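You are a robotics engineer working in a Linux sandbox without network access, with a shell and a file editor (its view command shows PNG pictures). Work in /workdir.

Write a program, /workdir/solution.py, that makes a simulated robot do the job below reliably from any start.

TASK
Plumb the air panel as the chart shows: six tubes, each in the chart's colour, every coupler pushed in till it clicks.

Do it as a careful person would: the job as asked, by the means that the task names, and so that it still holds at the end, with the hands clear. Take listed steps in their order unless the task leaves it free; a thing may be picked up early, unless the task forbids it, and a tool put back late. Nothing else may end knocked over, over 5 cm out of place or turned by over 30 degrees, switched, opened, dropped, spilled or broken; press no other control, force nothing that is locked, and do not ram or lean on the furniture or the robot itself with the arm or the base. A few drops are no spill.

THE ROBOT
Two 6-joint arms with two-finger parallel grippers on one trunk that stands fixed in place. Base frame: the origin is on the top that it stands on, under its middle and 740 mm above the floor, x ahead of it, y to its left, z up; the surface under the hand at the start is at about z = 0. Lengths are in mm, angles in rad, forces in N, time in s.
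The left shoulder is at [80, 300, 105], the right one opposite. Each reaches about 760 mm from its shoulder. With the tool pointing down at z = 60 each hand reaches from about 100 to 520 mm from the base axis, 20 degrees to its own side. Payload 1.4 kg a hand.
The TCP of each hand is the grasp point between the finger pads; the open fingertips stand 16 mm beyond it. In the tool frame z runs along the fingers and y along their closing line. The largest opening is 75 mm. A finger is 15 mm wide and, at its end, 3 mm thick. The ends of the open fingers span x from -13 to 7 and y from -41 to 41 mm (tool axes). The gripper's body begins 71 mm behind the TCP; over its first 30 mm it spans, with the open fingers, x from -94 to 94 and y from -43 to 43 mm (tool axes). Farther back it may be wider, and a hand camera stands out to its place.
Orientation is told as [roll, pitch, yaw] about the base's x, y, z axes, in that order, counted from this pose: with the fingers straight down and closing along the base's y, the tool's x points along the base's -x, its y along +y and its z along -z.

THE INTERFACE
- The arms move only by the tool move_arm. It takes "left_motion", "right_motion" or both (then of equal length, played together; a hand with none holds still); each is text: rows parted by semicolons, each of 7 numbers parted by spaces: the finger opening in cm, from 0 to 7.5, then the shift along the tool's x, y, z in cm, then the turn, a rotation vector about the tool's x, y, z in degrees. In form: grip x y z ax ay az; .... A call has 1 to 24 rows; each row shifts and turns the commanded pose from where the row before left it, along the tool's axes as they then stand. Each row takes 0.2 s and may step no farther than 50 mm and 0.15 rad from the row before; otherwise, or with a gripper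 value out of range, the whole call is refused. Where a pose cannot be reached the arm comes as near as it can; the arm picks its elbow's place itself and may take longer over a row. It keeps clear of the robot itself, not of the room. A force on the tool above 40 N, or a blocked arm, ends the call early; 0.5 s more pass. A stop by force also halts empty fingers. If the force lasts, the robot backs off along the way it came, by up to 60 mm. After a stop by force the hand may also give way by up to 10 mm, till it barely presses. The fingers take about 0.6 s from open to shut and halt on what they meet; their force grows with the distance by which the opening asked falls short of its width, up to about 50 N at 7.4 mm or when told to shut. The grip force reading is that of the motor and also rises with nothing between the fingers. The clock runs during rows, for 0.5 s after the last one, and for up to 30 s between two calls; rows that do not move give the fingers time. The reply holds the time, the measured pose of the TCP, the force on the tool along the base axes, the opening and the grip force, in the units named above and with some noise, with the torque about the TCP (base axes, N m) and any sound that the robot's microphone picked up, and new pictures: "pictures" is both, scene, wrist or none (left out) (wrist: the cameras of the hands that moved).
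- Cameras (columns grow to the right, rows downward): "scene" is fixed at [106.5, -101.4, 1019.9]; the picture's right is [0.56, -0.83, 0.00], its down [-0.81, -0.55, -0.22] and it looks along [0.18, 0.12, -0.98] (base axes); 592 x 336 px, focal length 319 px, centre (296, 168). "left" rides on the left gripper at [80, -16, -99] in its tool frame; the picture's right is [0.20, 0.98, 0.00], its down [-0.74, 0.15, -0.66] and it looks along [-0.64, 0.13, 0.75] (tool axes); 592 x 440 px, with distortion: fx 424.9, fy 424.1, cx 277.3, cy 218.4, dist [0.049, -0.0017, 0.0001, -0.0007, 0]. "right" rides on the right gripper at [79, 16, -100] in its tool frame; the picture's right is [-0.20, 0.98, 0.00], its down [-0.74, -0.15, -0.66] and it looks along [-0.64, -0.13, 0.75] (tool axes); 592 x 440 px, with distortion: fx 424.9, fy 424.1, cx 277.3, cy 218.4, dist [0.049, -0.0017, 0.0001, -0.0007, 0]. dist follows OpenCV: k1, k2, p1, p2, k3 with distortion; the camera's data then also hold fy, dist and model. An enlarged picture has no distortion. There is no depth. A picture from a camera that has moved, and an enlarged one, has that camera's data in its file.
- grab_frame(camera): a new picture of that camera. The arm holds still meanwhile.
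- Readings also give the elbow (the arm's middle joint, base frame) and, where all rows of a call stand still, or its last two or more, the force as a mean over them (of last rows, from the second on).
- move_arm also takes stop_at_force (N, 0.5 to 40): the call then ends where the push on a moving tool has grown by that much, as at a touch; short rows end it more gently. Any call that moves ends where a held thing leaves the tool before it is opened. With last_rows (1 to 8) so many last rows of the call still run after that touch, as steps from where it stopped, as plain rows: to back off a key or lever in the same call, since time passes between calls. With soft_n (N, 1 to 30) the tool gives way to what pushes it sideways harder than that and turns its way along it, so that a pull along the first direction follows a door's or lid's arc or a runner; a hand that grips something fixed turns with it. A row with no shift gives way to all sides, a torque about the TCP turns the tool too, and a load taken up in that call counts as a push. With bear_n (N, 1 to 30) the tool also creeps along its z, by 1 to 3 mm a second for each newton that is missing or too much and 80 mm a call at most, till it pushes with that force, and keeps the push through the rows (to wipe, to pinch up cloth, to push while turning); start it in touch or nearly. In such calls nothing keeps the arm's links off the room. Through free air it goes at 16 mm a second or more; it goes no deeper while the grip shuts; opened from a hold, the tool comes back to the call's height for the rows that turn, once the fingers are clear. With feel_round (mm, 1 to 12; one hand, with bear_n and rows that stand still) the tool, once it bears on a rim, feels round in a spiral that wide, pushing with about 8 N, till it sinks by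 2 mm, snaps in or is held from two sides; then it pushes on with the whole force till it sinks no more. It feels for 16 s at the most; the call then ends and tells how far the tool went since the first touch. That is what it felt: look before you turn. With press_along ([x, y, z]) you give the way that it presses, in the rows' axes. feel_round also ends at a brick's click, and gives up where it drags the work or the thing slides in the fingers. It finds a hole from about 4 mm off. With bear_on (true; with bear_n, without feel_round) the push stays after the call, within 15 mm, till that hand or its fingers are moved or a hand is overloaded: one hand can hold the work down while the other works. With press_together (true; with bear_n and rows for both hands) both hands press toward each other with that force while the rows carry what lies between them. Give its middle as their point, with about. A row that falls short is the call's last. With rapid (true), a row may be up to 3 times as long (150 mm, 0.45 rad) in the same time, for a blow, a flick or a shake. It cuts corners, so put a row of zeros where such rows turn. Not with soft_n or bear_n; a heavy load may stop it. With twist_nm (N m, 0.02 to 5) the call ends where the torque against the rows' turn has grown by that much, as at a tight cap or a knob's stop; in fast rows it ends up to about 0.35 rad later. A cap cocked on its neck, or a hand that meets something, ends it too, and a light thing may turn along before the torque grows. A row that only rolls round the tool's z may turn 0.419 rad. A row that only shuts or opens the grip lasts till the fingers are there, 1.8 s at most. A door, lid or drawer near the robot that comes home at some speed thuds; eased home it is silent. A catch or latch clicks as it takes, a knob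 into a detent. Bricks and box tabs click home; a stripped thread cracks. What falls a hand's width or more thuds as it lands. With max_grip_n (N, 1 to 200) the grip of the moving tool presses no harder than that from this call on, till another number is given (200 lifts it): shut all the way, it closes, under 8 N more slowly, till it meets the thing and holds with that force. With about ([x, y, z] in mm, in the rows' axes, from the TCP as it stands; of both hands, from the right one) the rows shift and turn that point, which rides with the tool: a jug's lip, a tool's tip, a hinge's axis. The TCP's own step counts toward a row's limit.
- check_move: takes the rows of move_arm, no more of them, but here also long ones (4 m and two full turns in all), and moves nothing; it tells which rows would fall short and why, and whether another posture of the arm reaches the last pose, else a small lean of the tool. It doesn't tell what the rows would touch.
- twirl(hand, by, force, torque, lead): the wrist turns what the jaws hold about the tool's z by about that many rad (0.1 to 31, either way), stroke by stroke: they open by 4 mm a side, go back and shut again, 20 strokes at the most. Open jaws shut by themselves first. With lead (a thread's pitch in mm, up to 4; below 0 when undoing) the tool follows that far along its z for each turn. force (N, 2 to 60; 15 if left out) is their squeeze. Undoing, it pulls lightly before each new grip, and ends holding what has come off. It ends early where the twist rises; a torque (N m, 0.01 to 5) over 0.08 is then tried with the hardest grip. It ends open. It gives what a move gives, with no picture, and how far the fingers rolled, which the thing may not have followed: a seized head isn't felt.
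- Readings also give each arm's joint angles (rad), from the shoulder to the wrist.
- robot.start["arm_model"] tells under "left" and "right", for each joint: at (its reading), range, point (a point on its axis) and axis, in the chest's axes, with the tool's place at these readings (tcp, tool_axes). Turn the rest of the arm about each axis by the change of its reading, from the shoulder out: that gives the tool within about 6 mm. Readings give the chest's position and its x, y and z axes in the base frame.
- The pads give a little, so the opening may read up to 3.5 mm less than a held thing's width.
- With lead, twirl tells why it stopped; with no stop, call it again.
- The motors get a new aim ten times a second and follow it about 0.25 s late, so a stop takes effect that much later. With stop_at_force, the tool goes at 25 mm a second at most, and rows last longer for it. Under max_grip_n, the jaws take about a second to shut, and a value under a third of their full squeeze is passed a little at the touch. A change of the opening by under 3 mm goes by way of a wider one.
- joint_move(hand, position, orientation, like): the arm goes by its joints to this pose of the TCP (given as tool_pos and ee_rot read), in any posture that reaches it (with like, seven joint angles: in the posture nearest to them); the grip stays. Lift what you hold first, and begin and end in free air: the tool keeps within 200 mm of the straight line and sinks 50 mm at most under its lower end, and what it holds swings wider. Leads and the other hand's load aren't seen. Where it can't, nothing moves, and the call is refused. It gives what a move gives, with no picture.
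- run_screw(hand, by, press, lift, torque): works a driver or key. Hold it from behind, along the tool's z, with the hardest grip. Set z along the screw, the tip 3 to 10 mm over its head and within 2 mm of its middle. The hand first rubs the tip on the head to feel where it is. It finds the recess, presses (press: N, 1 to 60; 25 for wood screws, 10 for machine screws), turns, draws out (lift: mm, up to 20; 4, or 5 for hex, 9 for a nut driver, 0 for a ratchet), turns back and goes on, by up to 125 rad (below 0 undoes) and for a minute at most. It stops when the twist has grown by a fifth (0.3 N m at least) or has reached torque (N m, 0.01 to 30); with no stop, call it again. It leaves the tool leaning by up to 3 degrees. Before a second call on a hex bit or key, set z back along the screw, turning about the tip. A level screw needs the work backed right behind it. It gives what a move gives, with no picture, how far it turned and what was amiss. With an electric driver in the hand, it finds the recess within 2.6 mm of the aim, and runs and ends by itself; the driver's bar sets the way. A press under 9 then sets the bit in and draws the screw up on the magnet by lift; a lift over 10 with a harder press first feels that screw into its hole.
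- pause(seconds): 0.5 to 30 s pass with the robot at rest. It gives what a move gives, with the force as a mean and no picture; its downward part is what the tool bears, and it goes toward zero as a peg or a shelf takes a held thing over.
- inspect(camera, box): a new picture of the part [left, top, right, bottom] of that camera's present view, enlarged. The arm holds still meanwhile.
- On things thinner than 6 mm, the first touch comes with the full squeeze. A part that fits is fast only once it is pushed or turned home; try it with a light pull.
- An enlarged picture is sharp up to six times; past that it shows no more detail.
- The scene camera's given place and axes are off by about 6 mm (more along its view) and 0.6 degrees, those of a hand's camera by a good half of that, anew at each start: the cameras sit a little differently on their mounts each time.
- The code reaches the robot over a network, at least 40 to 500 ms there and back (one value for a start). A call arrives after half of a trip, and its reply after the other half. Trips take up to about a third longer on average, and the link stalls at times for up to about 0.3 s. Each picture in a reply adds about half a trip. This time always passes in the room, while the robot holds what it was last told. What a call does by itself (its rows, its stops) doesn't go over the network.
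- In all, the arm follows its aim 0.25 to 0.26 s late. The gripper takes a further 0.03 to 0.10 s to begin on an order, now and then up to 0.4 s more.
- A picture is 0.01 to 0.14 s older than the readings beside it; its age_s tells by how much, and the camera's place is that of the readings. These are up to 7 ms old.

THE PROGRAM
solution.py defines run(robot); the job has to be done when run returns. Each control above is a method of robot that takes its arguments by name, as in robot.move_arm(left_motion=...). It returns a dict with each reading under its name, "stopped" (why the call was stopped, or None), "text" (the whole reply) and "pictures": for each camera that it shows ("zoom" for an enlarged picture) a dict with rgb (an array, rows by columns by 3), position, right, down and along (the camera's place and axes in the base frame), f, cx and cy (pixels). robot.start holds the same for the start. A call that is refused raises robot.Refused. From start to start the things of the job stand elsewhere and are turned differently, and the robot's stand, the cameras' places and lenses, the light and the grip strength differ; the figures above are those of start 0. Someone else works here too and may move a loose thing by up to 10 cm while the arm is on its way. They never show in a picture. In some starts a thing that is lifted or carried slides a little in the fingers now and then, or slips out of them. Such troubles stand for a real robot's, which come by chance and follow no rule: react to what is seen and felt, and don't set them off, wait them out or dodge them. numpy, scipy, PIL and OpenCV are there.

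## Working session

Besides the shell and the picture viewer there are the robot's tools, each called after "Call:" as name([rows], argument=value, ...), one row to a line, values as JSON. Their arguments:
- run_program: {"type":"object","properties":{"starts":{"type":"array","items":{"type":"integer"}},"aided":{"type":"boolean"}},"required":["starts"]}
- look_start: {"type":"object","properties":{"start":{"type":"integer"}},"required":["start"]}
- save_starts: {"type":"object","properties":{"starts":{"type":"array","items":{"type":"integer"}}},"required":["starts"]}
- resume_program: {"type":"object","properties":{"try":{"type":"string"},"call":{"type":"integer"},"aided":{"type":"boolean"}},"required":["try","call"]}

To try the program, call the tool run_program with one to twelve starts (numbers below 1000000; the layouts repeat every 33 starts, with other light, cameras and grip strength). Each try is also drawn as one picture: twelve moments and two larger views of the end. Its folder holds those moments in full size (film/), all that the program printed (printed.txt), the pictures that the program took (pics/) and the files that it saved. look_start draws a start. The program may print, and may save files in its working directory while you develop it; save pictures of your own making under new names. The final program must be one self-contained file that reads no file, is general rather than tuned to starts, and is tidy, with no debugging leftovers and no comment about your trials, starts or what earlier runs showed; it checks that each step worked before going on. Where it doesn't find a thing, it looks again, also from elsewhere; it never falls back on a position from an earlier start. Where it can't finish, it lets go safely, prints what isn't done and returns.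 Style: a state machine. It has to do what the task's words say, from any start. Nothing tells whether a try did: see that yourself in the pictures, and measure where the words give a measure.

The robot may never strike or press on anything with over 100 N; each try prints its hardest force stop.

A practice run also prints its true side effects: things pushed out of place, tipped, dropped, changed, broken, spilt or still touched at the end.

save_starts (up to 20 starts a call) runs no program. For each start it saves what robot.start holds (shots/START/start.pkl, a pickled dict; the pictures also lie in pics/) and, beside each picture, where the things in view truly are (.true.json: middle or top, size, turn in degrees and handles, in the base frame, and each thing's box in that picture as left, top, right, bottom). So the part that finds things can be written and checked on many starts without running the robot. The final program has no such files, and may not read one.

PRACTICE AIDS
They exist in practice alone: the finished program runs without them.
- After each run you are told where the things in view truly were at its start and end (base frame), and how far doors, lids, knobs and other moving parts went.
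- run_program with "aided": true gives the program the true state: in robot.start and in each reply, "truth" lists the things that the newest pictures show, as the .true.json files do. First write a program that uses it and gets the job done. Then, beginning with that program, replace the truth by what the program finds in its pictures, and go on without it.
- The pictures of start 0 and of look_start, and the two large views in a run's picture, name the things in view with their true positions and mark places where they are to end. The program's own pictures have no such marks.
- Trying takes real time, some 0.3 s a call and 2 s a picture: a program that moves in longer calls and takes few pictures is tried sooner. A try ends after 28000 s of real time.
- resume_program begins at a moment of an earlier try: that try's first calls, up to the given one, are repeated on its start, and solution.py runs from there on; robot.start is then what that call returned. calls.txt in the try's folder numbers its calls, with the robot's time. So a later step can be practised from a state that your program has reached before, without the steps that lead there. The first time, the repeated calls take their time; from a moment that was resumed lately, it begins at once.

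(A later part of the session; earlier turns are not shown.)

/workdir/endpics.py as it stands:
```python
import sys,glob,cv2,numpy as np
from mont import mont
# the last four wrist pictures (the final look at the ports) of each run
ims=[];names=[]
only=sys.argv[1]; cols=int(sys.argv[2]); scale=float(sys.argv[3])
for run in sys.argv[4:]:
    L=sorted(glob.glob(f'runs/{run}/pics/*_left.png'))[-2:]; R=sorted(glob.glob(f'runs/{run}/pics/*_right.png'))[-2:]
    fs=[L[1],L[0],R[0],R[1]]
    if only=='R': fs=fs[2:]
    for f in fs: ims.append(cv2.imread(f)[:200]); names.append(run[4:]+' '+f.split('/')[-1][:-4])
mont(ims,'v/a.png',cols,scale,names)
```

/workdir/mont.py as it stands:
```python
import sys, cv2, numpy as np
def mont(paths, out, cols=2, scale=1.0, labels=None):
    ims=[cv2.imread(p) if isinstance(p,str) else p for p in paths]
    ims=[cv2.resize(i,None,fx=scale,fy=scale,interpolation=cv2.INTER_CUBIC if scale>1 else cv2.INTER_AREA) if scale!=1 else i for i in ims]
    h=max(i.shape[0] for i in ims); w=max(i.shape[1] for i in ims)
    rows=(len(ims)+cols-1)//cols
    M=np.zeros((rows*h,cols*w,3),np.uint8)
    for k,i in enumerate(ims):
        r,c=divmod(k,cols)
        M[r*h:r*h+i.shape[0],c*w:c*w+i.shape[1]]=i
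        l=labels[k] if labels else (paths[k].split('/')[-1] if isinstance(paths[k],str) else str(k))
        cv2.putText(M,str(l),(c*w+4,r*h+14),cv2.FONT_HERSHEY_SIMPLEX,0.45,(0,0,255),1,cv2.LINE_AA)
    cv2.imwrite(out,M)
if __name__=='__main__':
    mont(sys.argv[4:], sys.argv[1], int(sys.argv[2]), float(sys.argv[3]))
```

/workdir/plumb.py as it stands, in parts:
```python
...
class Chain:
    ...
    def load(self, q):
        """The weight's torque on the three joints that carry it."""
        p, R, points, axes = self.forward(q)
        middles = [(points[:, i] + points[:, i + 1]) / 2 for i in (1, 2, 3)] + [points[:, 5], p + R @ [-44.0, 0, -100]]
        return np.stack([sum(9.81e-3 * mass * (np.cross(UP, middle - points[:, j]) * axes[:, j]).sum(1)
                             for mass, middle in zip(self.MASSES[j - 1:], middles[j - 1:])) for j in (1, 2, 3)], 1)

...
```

View /workdir/v/a.png

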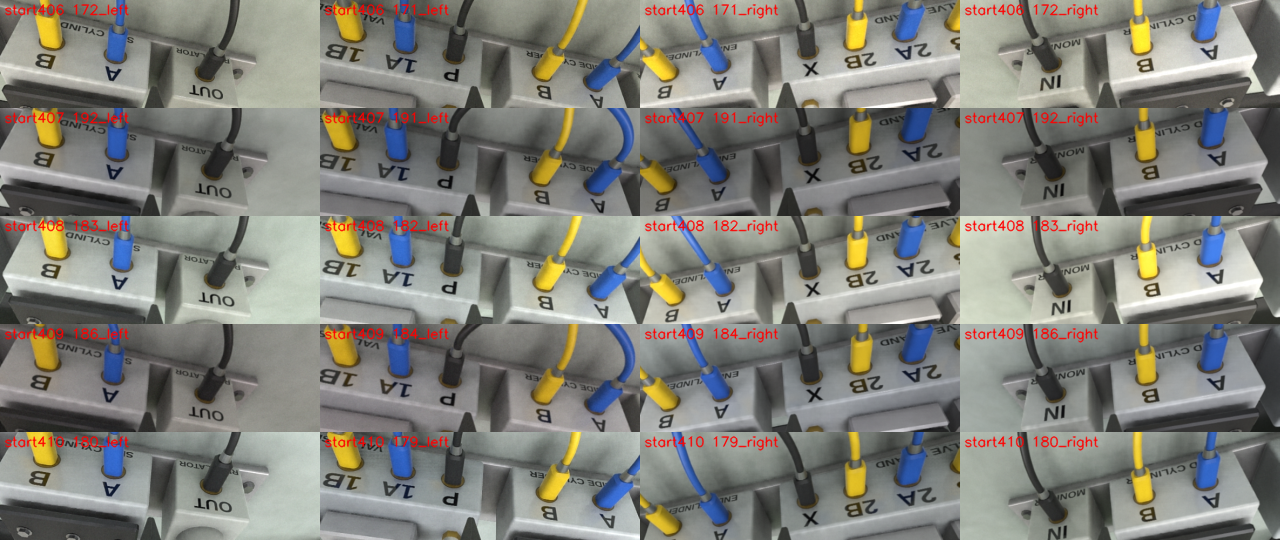

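Call:
run_program(starts=[411,412,413,414,415,416,417,418,419,420,421])

```text
start 411: the program ran to its end; ended at 320 s after 153 calls; force stops 0; side effects: none; picture: runs/045_start411/film.png
truly, at the start (base frame, mm): black air tube middle [180.0, 414.0, 4.0]; black coupler middle [288.0, 397.0, 7.0], turned -116.0 degrees; black coupler middle [259.0, 340.0, 7.0], turned -116.0 degrees; blue air tube middle [251.0, 261.0, 4.0]; blue coupler middle [349.0, 308.0, 7.0], turned -81.0 degrees; blue coupler middle [359.0, 245.0, 7.0], turned -81.0 degrees; yellow air tube middle [267.0, 171.0, 4.0]; yellow coupler middle [375.0, 189.0, 7.0], turned -97.0 degrees; yellow coupler middle [366.0, 126.0, 7.0], turned -97.0 degrees; blue air tube middle [293.0, 63.0, 4.0]; blue coupler middle [402.0, 56.0, 7.0], turned -111.0 degrees; blue coupler middle [379.0, -4.0, 7.0], turned -111.0 degrees; yellow air tube middle [240.0, -54.0, 4.0]; yellow coupler middle [347.0, -78.0, 7.0], turned -120.0 degrees; yellow coupler middle [315.0, -134.0, 7.0], turned -120.0 degrees; black air tube middle [261.0, -213.0, 4.0]
truly, at the end (base frame, mm): black air tube middle [344.0, 294.0, 28.0]; black coupler middle [435.0, 400.0, 40.0], turned -90.0 degrees; black coupler middle [435.0, 190.0, 40.0], turned -90.0 degrees; blue air tube middle [339.0, 234.0, 21.0]; blue coupler middle [435.0, 320.0, 40.0], turned -90.0 degrees; blue coupler middle [435.0, 150.0, 40.0], turned -90.0 degrees; yellow air tube middle [337.0, 190.0, 23.0]; yellow coupler middle [435.0, 270.0, 40.0], turned -90.0 degrees; yellow coupler middle [435.0, 110.0, 40.0], turned -90.0 degrees; blue air tube middle [338.0, -9.0, 21.0]; blue coupler middle [435.0, 70.0, 40.0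], turned -90.0 degrees; blue coupler middle [435.0, -90.0, 40.0], turned -90.0 degrees; yellow air tube middle [338.0, -54.0, 23.0]; yellow coupler middle [435.0, 30.0, 40.0], turned -90.0 degrees; yellow coupler middle [434.0, -140.0, 40.0], turned -90.0 degrees; black air tube middle [344.0, -115.0, 26.0]

start 412: the program ran to its end; ended at 300 s after 152 calls; force stops 0; side effects: none; picture: runs/045_start412/film.png
truly, at the start (base frame, mm): black air tube middle [265.0, 269.0, 4.0]; black coupler middle [353.0, 333.0, 7.0], turned -71.0 degrees; black coupler middle [374.0, 272.0, 7.0], turned -71.0 degrees; blue air tube middle [183.0, 120.0, 4.0]; blue coupler middle [273.0, 181.0, 7.0], turned -73.0 degrees; blue coupler middle [292.0, 120.0, 7.0], turned -73.0 degrees; yellow air tube middle [259.0, 65.0, 4.0]; yellow coupler middle [366.0, 103.0, 7.0], turned -98.0 degrees; yellow coupler middle [358.0, 40.0, 7.0], turned -98.0 degrees; blue air tube middle [247.0, -115.0, 4.0]; blue coupler middle [340.0, -57.0, 7.0], turned -75.0 degrees; blue coupler middle [356.0, -119.0, 7.0], turned -75.0 degrees; yellow air tube middle [237.0, -220.0, 4.0]; yellow coupler middle [341.0, -189.0, 7.0], turned -90.0 degrees; yellow coupler middle [341.0, -253.0, 7.0], turned -90.0 degrees; black air tube middle [271.0, -294.0, 4.0]
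truly, at the end (base frame, mm): black air tube middle [344.0, 195.0, 26.0]; black coupler middle [435.0, 300.0, 40.0], turned -90.0 degrees; black coupler middle [435.0, 90.0, 40.0], turned -90.0 degrees; blue air tube middle [337.0, 134.0, 22.0]; blue coupler middle [434.0, 220.0, 40.0], turned -89.0 degrees; blue coupler middle [434.0, 50.0, 40.0], turned -90.0 degrees; yellow air tube middle [339.0, 80.0, 21.0]; yellow coupler middle [435.0, 170.0, 40.0], turned -90.0 degrees; yellow coupler middle [435.0, 10.0, 40.0], turned -90.0 degrees; blue air tube middle [338.0, -110.0, 21.0]; blue coupler middle [435.0, -30.0, 40.0], turned -90.0 degrees; blue coupler middle [435.0, -190.0, 40.0], turned -90.0 degrees; yellow air tube middle [339.0, -155.0, 24.0]; yellow coupler middle [435.0, -70.0, 40.0], turned -90.0 degrees; yellow coupler middle [435.0, -240.0, 40.0], turned -90.0 degrees; black air tube middle [345.0, -224.0, 27.0]

start 413: the program ran to its end; ended at 257 s after 152 calls; force stops 0; side effects: none; picture: runs/045_start413/film.png
truly, at the start (base frame, mm): black air tube middle [275.0, 234.0, 4.0]; black coupler middle [346.0, 316.0, 7.0], turned -57.0 degrees; black coupler middle [381.0, 263.0, 7.0], turned -59.0 degrees; blue air tube middle [224.0, 144.0, 6.0]; blue coupler middle [313.0, 195.0, 7.0], turned -80.0 degrees; blue coupler middle [337.0, 144.0, 7.0], turned -77.0 degrees; yellow air tube middle [298.0, 69.0, 4.0]; yellow coupler middle [405.0, 91.0, 7.0], turned -95.0 degrees; yellow coupler middle [399.0, 28.0, 7.0], turned -95.0 degrees; blue air tube middle [282.0, -102.0, 4.0]; blue coupler middle [387.0, -71.0, 7.0], turned -90.0 degrees; blue coupler middle [387.0, -135.0, 7.0], turned -90.0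 degrees; yellow air tube middle [220.0, -129.0, 6.0]; yellow coupler middle [322.0, -89.0, 7.0], turned -86.0 degrees; yellow coupler middle [326.0, -153.0, 7.0], turned -87.0 degrees; black air tube middle [293.0, -288.0, 4.0]
truly, at the end (base frame, mm): black air tube middle [344.0, 194.0, 27.0]; black coupler middle [435.0, 300.0, 40.0], turned -90.0 degrees; black coupler middle [435.0, 90.0, 40.0], turned -90.0 degrees; blue air tube middle [338.0, 135.0, 21.0]; blue coupler middle [435.0, 220.0, 40.0], turned -90.0 degrees; blue coupler middle [434.0, 50.0, 40.0], turned -90.0 degrees; yellow air tube middle [337.0, 90.0, 23.0]; yellow coupler middle [435.0, 170.0, 40.0], turned -90.0 degrees; yellow coupler middle [435.0, 10.0, 40.0], turned -90.0 degrees; blue air tube middle [342.0, -130.0, 22.0]; blue coupler middle [435.0, -30.0, 40.0], turned -89.0 degrees; blue coupler middle [435.0, -190.0, 40.0], turned -89.0 degrees; yellow air tube middle [339.0, -147.0, 23.0]; yellow coupler middle [435.0, -70.0, 40.0], turned -90.0 degrees; yellow coupler middle [433.0, -240.0, 40.0], turned -91.0 degrees; black air tube middle [344.0, -214.0, 27.0]

start 414: the program ran to its end; ended at 313 s after 162 calls; force stops 0; side effects: none; picture: runs/045_start414/film.png
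truly, at the start (base frame, mm): black air tube middle [185.0, 249.0, 5.0]; black coupler middle [258.0, 331.0, 7.0], turned -59.0 degrees; black coupler middle [290.0, 275.0, 8.0], turned -58.0 degrees; blue air tube middle [237.0, 226.0, 6.0]; blue coupler middle [346.0, 218.0, 7.0], turned -111.0 degrees; blue coupler middle [322.0, 159.0, 7.0], turned -111.0 degrees; yellow air tube middle [282.0, 20.0, 4.0]; yellow coupler middle [370.0, 85.0, 7.0], turned -71.0 degrees; yellow coupler middle [391.0, 25.0, 7.0], turned -71.0 degrees; blue air tube middle [283.0, -100.0, 4.0]; blue coupler middle [373.0, -38.0, 7.0], turned -72.0 degrees; blue coupler middle [392.0, -99.0, 7.0], turned -72.0 degrees; yellow air tube middle [215.0, -197.0, 4.0]; yellow coupler middle [310.0, -143.0, 7.0], turned -77.0 degrees; yellow coupler middle [324.0, -205.0, 7.0], turned -77.0 degrees; black air tube middle [190.0, -361.0, 4.0]
truly, at the end (base frame, mm): black air tube middle [344.0, 194.0, 24.0]; black coupler middle [435.0, 300.0, 40.0], turned -90.0 degrees; black coupler middle [435.0, 90.0, 39.0], turned -90.0 degrees; blue air tube middle [338.0, 136.0, 24.0]; blue coupler middle [435.0, 220.0, 40.0], turned -90.0 degrees; blue coupler middle [435.0, 50.0, 40.0], turned -90.0 degrees; yellow air tube middle [338.0, 90.0, 21.0]; yellow coupler middle [435.0, 170.0, 40.0], turned -90.0 degrees; yellow coupler middle [435.0, 10.0, 40.0], turned -90.0 degrees; blue air tube middle [337.0, -110.0, 23.0]; blue coupler middle [435.0, -30.0, 40.0], turned -90.0 degrees; blue coupler middle [435.0, -190.0, 40.0], turned -90.0 degrees; yellow air tube middle [339.0, -155.0, 21.0]; yellow coupler middle [434.0, -70.0, 39.0], turned -90.0 degrees; yellow coupler middle [435.0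, -240.0, 40.0], turned -90.0 degrees; black air tube middle [344.0, -214.0, 27.0]

start 415: the program ran to its end; ended at 350 s after 188 calls; force stops 0; side effects: none; picture: runs/045_start415/film.png
truly, at the start (base frame, mm): black air tube middle [241.0, 263.0, 5.0]; black coupler middle [346.0, 287.0, 7.0], turned -61.0 degrees; blue air tube middle [252.0, 205.0, 6.0]; blue coupler middle [356.0, 238.0, 8.0], turned -89.0 degrees; blue coupler middle [356.0, 175.0, 7.0], turned -89.0 degrees; yellow air tube middle [225.0, 53.0, 6.0]; yellow coupler middle [331.0, 77.0, 7.0], turned -95.0 degrees; yellow coupler middle [326.0, 13.0, 8.0], turned -94.0 degrees; blue air tube middle [303.0, -10.0, 4.0]; blue coupler middle [409.0, 18.0, 7.0], turned -92.0 degrees; blue coupler middle [406.0, -46.0, 7.0], turned -92.0 degrees; yellow air tube middle [274.0, -168.0, 4.0]; yellow coupler middle [380.0, -140.0, 7.0], turned -93.0 degrees; yellow coupler middle [377.0, -204.0, 7.0], turned -93.0 degrees; black air tube middle [297.0, -333.0, 4.0]; black coupler middle [404.0, -313.0, 7.0], turned -96.0 degrees
truly, at the end (base frame, mm): black air tube middle [346.0, 191.0, 37.0]; black coupler middle [435.0, 300.0, 40.0], turned -90.0 degrees; black coupler middle [435.0, 90.0, 40.0], turned -90.0 degrees; blue air tube middle [351.0, 128.0, 30.0]; blue coupler middle [435.0, 220.0, 40.0], turned -89.0 degrees; blue coupler middle [435.0, 50.0, 40.0], turned -90.0 degrees; yellow air tube middle [338.0, 89.0, 21.0]; yellow coupler middle [435.0, 170.0, 40.0], turned -90.0 degrees; yellow coupler middle [435.0, 10.0, 40.0], turned -90.0 degrees; blue air tube middle [337.0, -110.0, 23.0]; blue coupler middle [435.0, -30.0, 40.0],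 turned -90.0 degrees; blue coupler middle [435.0, -190.0, 40.0], turned -91.0 degrees; yellow air tube middle [339.0, -154.0, 21.0]; yellow coupler middle [435.0, -70.0, 40.0], turned -90.0 degrees; yellow coupler middle [435.0, -240.0, 40.0], turned -90.0 degrees; black air tube middle [344.0, -214.0, 26.0]

start 416: the program ran to its end; ended at 307 s after 160 calls; force stops 0; side effects: none; picture: runs/045_start416/film.png
truly, at the start (base frame, mm): black air tube middle [249.0, 279.0, 4.0]; black coupler middle [356.0, 256.0, 7.0], turned -119.0 degrees; black coupler middle [325.0, 200.0, 7.0], turned -119.0 degrees; blue air tube middle [283.0, 112.0, 4.0]; blue coupler middle [390.0, 134.0, 7.0], turned -96.0 degrees; blue coupler middle [383.0, 70.0, 7.0], turned -96.0 degrees; yellow air tube middle [268.0, -19.0, 4.0]; yellow coupler middle [366.0, 28.0, 7.0], turned -81.0 degrees; yellow coupler middle [375.0, -35.0, 7.0], turned -81.0 degrees; blue air tube middle [229.0, -105.0, 4.0]; blue coupler middle [337.0, -88.0, 7.0], turned -98.0 degrees; blue coupler middle [328.0, -151.0, 7.0], turned -98.0 degrees; yellow air tube middle [242.0, -266.0, 4.0]; yellow coupler middle [339.0, -215.0, 7.0], turned -80.0 degrees; yellow coupler middle [351.0, -278.0, 7.0], turned -80.0 degrees; black air tube middle [271.0, -366.0, 4.0]
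truly, at the end (base frame, mm): black air tube middle [344.0, 145.0, 26.0]; black coupler middle [435.0, 250.0, 40.0], turned -90.0 degrees; black coupler middle [435.0, 40.0, 40.0], turned -90.0 degrees; blue air tube middle [338.0, 85.0, 23.0]; blue coupler middle [435.0, 170.0, 40.0], turned -90.0 degrees; blue coupler middle [435.0, 0.0, 40.0], turned -90.0 degrees; yellow air tube middle [338.0, 39.0, 21.0]; yellow coupler middle [434.0, 120.0, 39.0], turned -90.0 degrees; yellow coupler middle [435.0, -40.0, 40.0], turned -90.0 degrees; blue air tube middle [337.0, -160.0, 21.0]; blue coupler middle [435.0, -80.0, 40.0], turned -90.0 degrees; blue coupler middle [434.0, -240.0, 40.0], turned -90.0 degrees; yellow air tube middle [338.0, -204.0, 23.0]; yellow coupler middle [434.0, -120.0, 40.0], turned -91.0 degrees; yellow coupler middle [435.0, -290.0, 40.0], turned -90.0 degrees; black air tube middle [344.0, -264.0, 26.0]

start 417: the program ran to its end; ended at 290 s after 160 calls; force stops 0; side effects: none; picture: runs/045_start417/film.png
truly, at the start (base frame, mm): black air tube middle [187.0, 310.0, 4.0]; black coupler middle [293.0, 336.0, 7.0], turned -94.0 degrees; black coupler middle [289.0, 272.0, 7.0], turned -94.0 degrees; blue air tube middle [176.0, 120.0, 4.0]; blue coupler middle [266.0, 182.0, 7.0], turned -72.0 degrees; blue coupler middle [285.0, 121.0, 7.0], turned -72.0 degrees; yellow air tube middle [216.0, -16.0, 6.0]; yellow coupler middle [300.0, 61.0, 7.0], turned -60.0 degrees; yellow coupler middle [321.0, -6.0, 8.0], turned -66.0 degrees; blue air tube middle [273.0, -57.0, 4.0]; blue coupler middle [385.0, -60.0, 7.0], turned -108.0 degrees; blue coupler middle [358.0, -120.0, 7.0], turned -105.0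 degrees; yellow air tube middle [265.0, -254.0, 4.0]; yellow coupler middle [344.0, -178.0, 7.0], turned -63.0 degrees; yellow coupler middle [373.0, -235.0, 7.0], turned -63.0 degrees; black air tube middle [298.0, -348.0, 4.0]
truly, at the end (base frame, mm): black air tube middle [344.0, 196.0, 27.0]; black coupler middle [435.0, 300.0, 40.0], turned -90.0 degrees; black coupler middle [435.0, 90.0, 40.0], turned -91.0 degrees; blue air tube middle [338.0, 135.0, 23.0]; blue coupler middle [435.0, 220.0, 40.0], turned -90.0 degrees; blue coupler middle [435.0, 50.0, 40.0], turned -90.0 degrees; yellow air tube middle [338.0, 90.0, 22.0]; yellow coupler middle [435.0, 170.0, 40.0], turned -90.0 degrees; yellow coupler middle [435.0, 10.0, 40.0], turned -90.0 degrees; blue air tube middle [338.0, -110.0, 21.0]; blue coupler middle [435.0, -30.0, 40.0], turned -90.0 degrees; blue coupler middle [435.0, -190.0, 40.0], turned -90.0 degrees; yellow air tube middle [339.0, -155.0, 23.0]; yellow coupler middle [435.0, -70.0, 40.0], turned -89.0 degrees; yellow coupler middle [435.0, -240.0, 40.0], turned -90.0 degrees; black air tube middle [344.0, -215.0, 27.0]

start 418: the program ran to its end; ended at 253 s after 150 calls; force stops 0; side effects: none; picture: runs/045_start418/film.png
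truly, at the start (base frame, mm): black air tube middle [233.0, 302.0, 4.0]; black coupler middle [342.0, 309.0, 7.0], turned -103.0 degrees; black coupler middle [327.0, 246.0, 7.0], turned -103.0 degrees; blue air tube middle [214.0, 102.0, 6.0]; blue coupler middle [274.0, 182.0, 7.0], turned -64.0 degrees; blue coupler middle [332.0, 128.0, 7.0], turned -63.0 degrees; yellow air tube middle [231.0, 74.0, 6.0]; yellow coupler middle [345.0, 51.0, 7.0], turned -112.0 degrees; yellow coupler middle [305.0, 11.0, 7.0], turned -107.0 degrees; blue air tube middle [267.0, -85.0, 4.0]; blue coupler middle [369.0, -46.0, 7.0], turned -86.0 degrees; blue coupler middle [373.0, -110.0, 7.0], turned -86.0 degrees; yellow air tube middle [150.0, -91.0, 5.0]; yellow coupler middle [258.0, -84.0, 8.0], turned -104.0 degrees; yellow coupler middle [245.0, -146.0, 7.0], turned -104.0 degrees; black air tube middle [276.0, -321.0, 4.0]
truly, at the end (base frame, mm): black air tube middle [344.0, 195.0, 27.0]; black coupler middle [435.0, 300.0, 40.0], turned -89.0 degrees; black coupler middle [435.0, 90.0, 40.0], turned -90.0 degrees; blue air tube middle [338.0, 135.0, 24.0]; blue coupler middle [435.0, 220.0, 40.0], turned -90.0 degrees; blue coupler middle [435.0, 50.0, 40.0], turned -90.0 degrees; yellow air tube middle [338.0, 90.0, 22.0]; yellow coupler middle [435.0, 170.0, 40.0], turned -90.0 degrees; yellow coupler middle [435.0, 10.0, 40.0], turned -90.0 degrees; blue air tube middle [338.0, -110.0, 21.0]; blue coupler middle [435.0, -30.0, 40.0], turned -90.0 degrees; blue coupler middle [435.0, -190.0, 40.0], turned -90.0 degrees; yellow air tube middle [339.0, -156.0, 23.0]; yellow coupler middle [435.0, -70.0, 40.0], turned -90.0 degrees; yellow coupler middle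 [435.0, -240.0, 40.0], turned -90.0 degrees; black air tube middle [344.0, -215.0, 27.0]

start 419: the program ran to its end; ended at 331 s after 163 calls; force stops 1, the hardest at 40 N; side effects: none; picture: runs/045_start419/film.png
truly, at the start (base frame, mm): black air tube middle [264.0, 297.0, 4.0]; black coupler middle [367.0, 331.0, 7.0], turned -89.0 degrees; black coupler middle [369.0, 267.0, 7.0], turned -89.0 degrees; blue air tube middle [180.0, 202.0, 4.0]; blue coupler middle [287.0, 185.0, 7.0], turned -116.0 degrees; blue coupler middle [259.0, 128.0, 7.0], turned -116.0 degrees; yellow air tube middle [219.0, 44.0, 4.0]; yellow coupler middle [328.0, 57.0, 7.0], turned -100.0 degrees; yellow coupler middle [317.0, -6.0, 7.0], turned -100.0 degrees; blue air tube middle [264.0, -124.0, 4.0]; blue coupler middle [352.0, -61.0, 7.0], turned -71.0 degrees; blue coupler middle [374.0, -121.0, 7.0], turned -71.0 degrees; yellow air tube middle [225.0, -158.0, 6.0]; yellow coupler middle [338.0, -158.0, 8.0], turned -103.0 degrees; yellow coupler middle [309.0, -224.0, 7.0], turned -108.0 degrees; black air tube middle [253.0, -257.0, 4.0]
truly, at the end (base frame, mm): black air tube middle [344.0, 194.0, 27.0]; black coupler middle [435.0, 300.0, 40.0], turned -89.0 degrees; black coupler middle [435.0, 90.0, 40.0], turned -90.0 degrees; blue air tube middle [338.0, 135.0, 24.0]; blue coupler middle [435.0, 220.0, 40.0], turned -90.0 degrees; blue coupler middle [434.0, 50.0, 40.0], turned -90.0 degrees; yellow air tube middle [338.0, 90.0, 22.0]; yellow coupler middle [435.0, 170.0, 40.0], turned -90.0 degrees; yellow coupler middle [435.0, 10.0, 40.0], turned -90.0 degrees; blue air tube middle [338.0, -110.0, 21.0]; blue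 coupler middle [435.0, -30.0, 40.0], turned -90.0 degrees; blue coupler middle [435.0, -190.0, 40.0], turned -90.0 degrees; yellow air tube middle [339.0, -155.0, 24.0]; yellow coupler middle [435.0, -70.0, 40.0], turned -90.0 degrees; yellow coupler middle [435.0, -240.0, 40.0], turned -90.0 degrees; black air tube middle [344.0, -220.0, 26.0]

start 420: the program ran to its end; ended at 256 s after 144 calls; force stops 0; side effects: none; picture: runs/045_start420/film.png
truly, at the start (base frame, mm): black air tube middle [279.0, 268.0, 4.0]; black coupler middle [375.0, 319.0, 7.0], turned -79.0 degrees; black coupler middle [387.0, 256.0, 7.0], turned -79.0 degrees; blue air tube middle [261.0, 165.0, 5.0]; blue coupler middle [355.0, 218.0, 7.0], turned -77.0 degrees; blue coupler middle [371.0, 157.0, 8.0], turned -79.0 degrees; yellow air tube middle [263.0, 128.0, 6.0]; yellow coupler middle [371.0, 102.0, 7.0], turned -121.0 degrees; yellow coupler middle [334.0, 48.0, 7.0], turned -118.0 degrees; blue air tube middle [272.0, -102.0, 4.0]; blue coupler middle [364.0, -44.0, 7.0], turned -75.0 degrees; blue coupler middle [381.0, -106.0, 7.0], turned -75.0 degrees; yellow air tube middle [233.0, -250.0, 4.0]; yellow coupler middle [305.0, -167.0, 7.0], turned -58.0 degrees; yellow coupler middle [338.0, -222.0, 7.0], turned -58.0 degrees; black air tube middle [262.0, -377.0, 4.0]
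truly, at the end (base frame, mm): black air tube middle [344.0, 194.0, 27.0]; black coupler middle [435.0, 300.0, 40.0], turned -90.0 degrees; black coupler middle [435.0, 90.0, 40.0], turned -90.0 degrees; blue air tube middle [339.0, 135.0, 22.0]; blue coupler middle [435.0, 220.0, 40.0], turned -90.0 degrees; blue coupler middle [435.0, 50.0, 40.0], turned -90.0 degrees; yellow air tube middle [337.0, 91.0, 23.0]; yellow coupler middle [435.0, 170.0, 40.0], turned -90.0 degrees; yellow coupler middle [435.0, 10.0, 40.0], turned -90.0 degrees; blue air tube middle [338.0, -110.0, 21.0]; blue coupler middle [435.0, -30.0, 40.0], turned -90.0 degrees; blue coupler middle [435.0, -190.0, 40.0], turned -90.0 degrees; yellow air tube middle [339.0, -155.0, 24.0]; yellow coupler middle [435.0, -70.0, 40.0], turned -90.0 degrees; yellow coupler middle [435.0, -240.0, 40.0], turned -90.0 degrees; black air tube middle [344.0, -214.0, 27.0]

start 421: the program ran to its end; ended at 261 s after 145 calls; force stops 0; side effects: none; picture: runs/045_start421/film.png
truly, at the start (base frame, mm): black air tube middle [281.0, 284.0, 4.0]; black coupler middle [381.0, 326.0, 7.0], turned -84.0 degrees; black coupler middle [387.0, 263.0, 7.0], turned -84.0 degrees; blue air tube middle [239.0, 159.0, 4.0]; blue coupler middle [346.0, 181.0, 7.0], turned -96.0 degrees; blue coupler middle [339.0, 118.0, 7.0], turned -96.0 degrees; yellow air tube middle [272.0, 10.0, 4.0]; yellow coupler middle [377.0, 40.0, 7.0], turned -92.0 degrees; yellow coupler middle [375.0, -24.0, 7.0], turned -92.0 degrees; blue air tube middle [283.0, -164.0, 4.0]; blue coupler middle [363.0, -89.0, 7.0], turned -64.0 degrees; blue coupler middle [391.0, -147.0, 7.0], turned -64.0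 degrees; yellow air tube middle [245.0, -217.0, 6.0]; yellow coupler middle [353.0, -233.0, 7.0], turned -116.0 degrees; yellow coupler middle [326.0, -291.0, 7.0], turned -116.0 degrees; black air tube middle [205.0, -383.0, 4.0]
truly, at the end (base frame, mm): black air tube middle [344.0, 145.0, 26.0]; black coupler middle [435.0, 250.0, 40.0], turned -90.0 degrees; black coupler middle [435.0, 40.0, 40.0], turned -90.0 degrees; blue air tube middle [338.0, 84.0, 23.0]; blue coupler middle [434.0, 170.0, 40.0], turned -90.0 degrees; blue coupler middle [435.0, 0.0, 40.0], turned -90.0 degrees; yellow air tube middle [338.0, 40.0, 21.0]; yellow coupler middle [435.0, 120.0, 40.0], turned -90.0 degrees; yellow coupler middle [435.0, -40.0, 40.0], turned -90.0 degrees; blue air tube middle [338.0, -160.0, 21.0]; blue coupler middle [435.0, -80.0, 40.0], turned -90.0 degrees; blue coupler middle [435.0, -240.0, 40.0], turned -90.0 degrees; yellow air tube middle [339.0, -204.0, 23.0]; yellow coupler middle [435.0, -120.0, 40.0], turned -90.0 degrees; yellow coupler middle [435.0, -290.0, 40.0], turned -90.0 degrees; black air tube middle [344.0, -264.0, 26.0]
```

```bash
cd /workdir; md5sum plumb.py solution.py; for r in runs/045_*; do echo "$r: printed=[$(cat $r/printed.txt | head -3)]"; done; grep -v "s move_arm$\|s check_move$" runs/045_start419/calls.txt | head; python3 endpics.py R 4 0.54 $(ls runs | grep ^045)
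```

```text
eb85ec93281908919799592338c622ec  plumb.py
eb85ec93281908919799592338c622ec  solution.py
runs/045_start411: printed=[]
runs/045_start412: printed=[]
runs/045_start413: printed=[]
runs/045_start414: printed=[]
runs/045_start415: printed=[]
runs/045_start416: printed=[]
runs/045_start417: printed=[]
runs/045_start418: printed=[]
runs/045_start419: printed=[]
runs/045_start420: printed=[]
runs/045_start421: printed=[]
```

View /workdir/v/a.png

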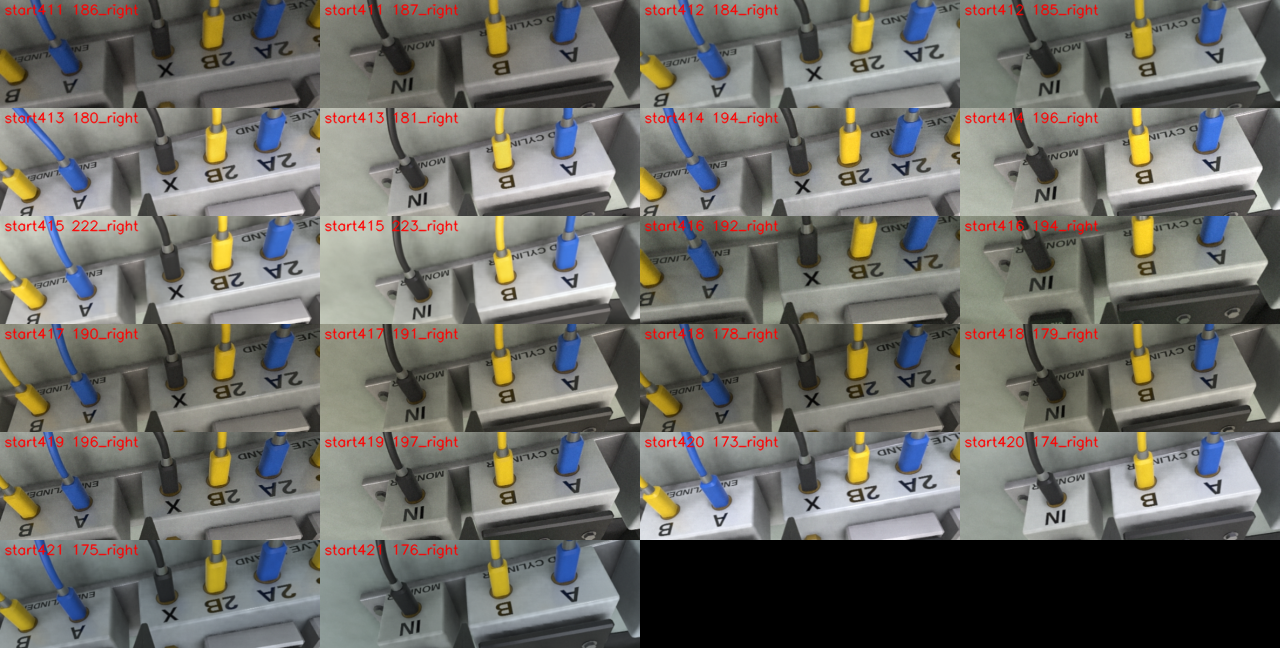

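```bash
cd /workdir && python3 - <<'EOF'
import glob,json,numpy as np
fs=sorted(glob.glob('runs/045_start419/pics/*.json'))
print(json.load(open(fs[10])).keys())
out=[]
for f in fs:
    if 'scene' in f: continue
    j=json.load(open(f)); p=j.get('position')
    out.append('%s%s'%(f.split('/')[-1][:5],np.round(p).astype(int).tolist() if p else None))
print(' '.join(out).replace(', ',','))
EOF
```

```text
dict_keys(['position', 'right', 'down', 'along', 'f', 'cx', 'cy', 'fy', 'dist', 'model', 'age_s'])
000_l[319,280,231] 000_r[319,-282,230] 001_l[184,193,156] 001_r[183,-195,160] 002_l[256,136,136] 002_r[257,-152,134] 003_l[252,258,141] 003_r[248,-272,139] 005_l[220,302,196] 005_r[224,-317,195] 006_l[149,142,234] 006_r[149,-145,232] 007_l[144,182,232] 007_r[141,-185,235] 009_l[146,326,232] 009_r[142,-329,235] 012_l[176,80,146] 017_l[261,157,104] 025_l[167,16,138] 027_l[230,123,136] 032_l[265,0,106] 043_r[217,-152,143] 048_r[257,-174,108] 056_r[193,-92,140] 061_r[259,-14,107] 070_l[115,187,136] 079_l[264,38,105] 086_l[147,242,136] 089_l[243,51,133] 094_l[264,204,106] 102_r[189,-102,152] 104_l[147,148,242] 104_r[146,-138,232] 105_l[135,186,238] 105_r[139,-177,237] 106_l[135,331,239] 106_r[139,-320,235] 109_r[211,-112,140] 115_r[260,-52,108] 121_r[161,-177,136] 128_l[148,152,242] 128_r[143,-137,237] 130_l[137,187,236] 130_r[137,-178,234] 131_l[138,327,243] 131_r[145,-321,235] 133_r[251,-91,140] 140_r[259,-222,106] 146_r[241,-178,140] 152_r[260,-94,107] 157_r[208,-224,137] 160_r[288,-174,138] 164_r[259,-300,107] 172_l[215,240,140] 176_l[264,80,108] 183_l[212,303,138] 185_l[285,183,136] 191_l[256,282,103] 196_l[308,90,192] 196_r[306,-110,188] 197_l[304,226,189] 197_r[309,-249,190]
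```

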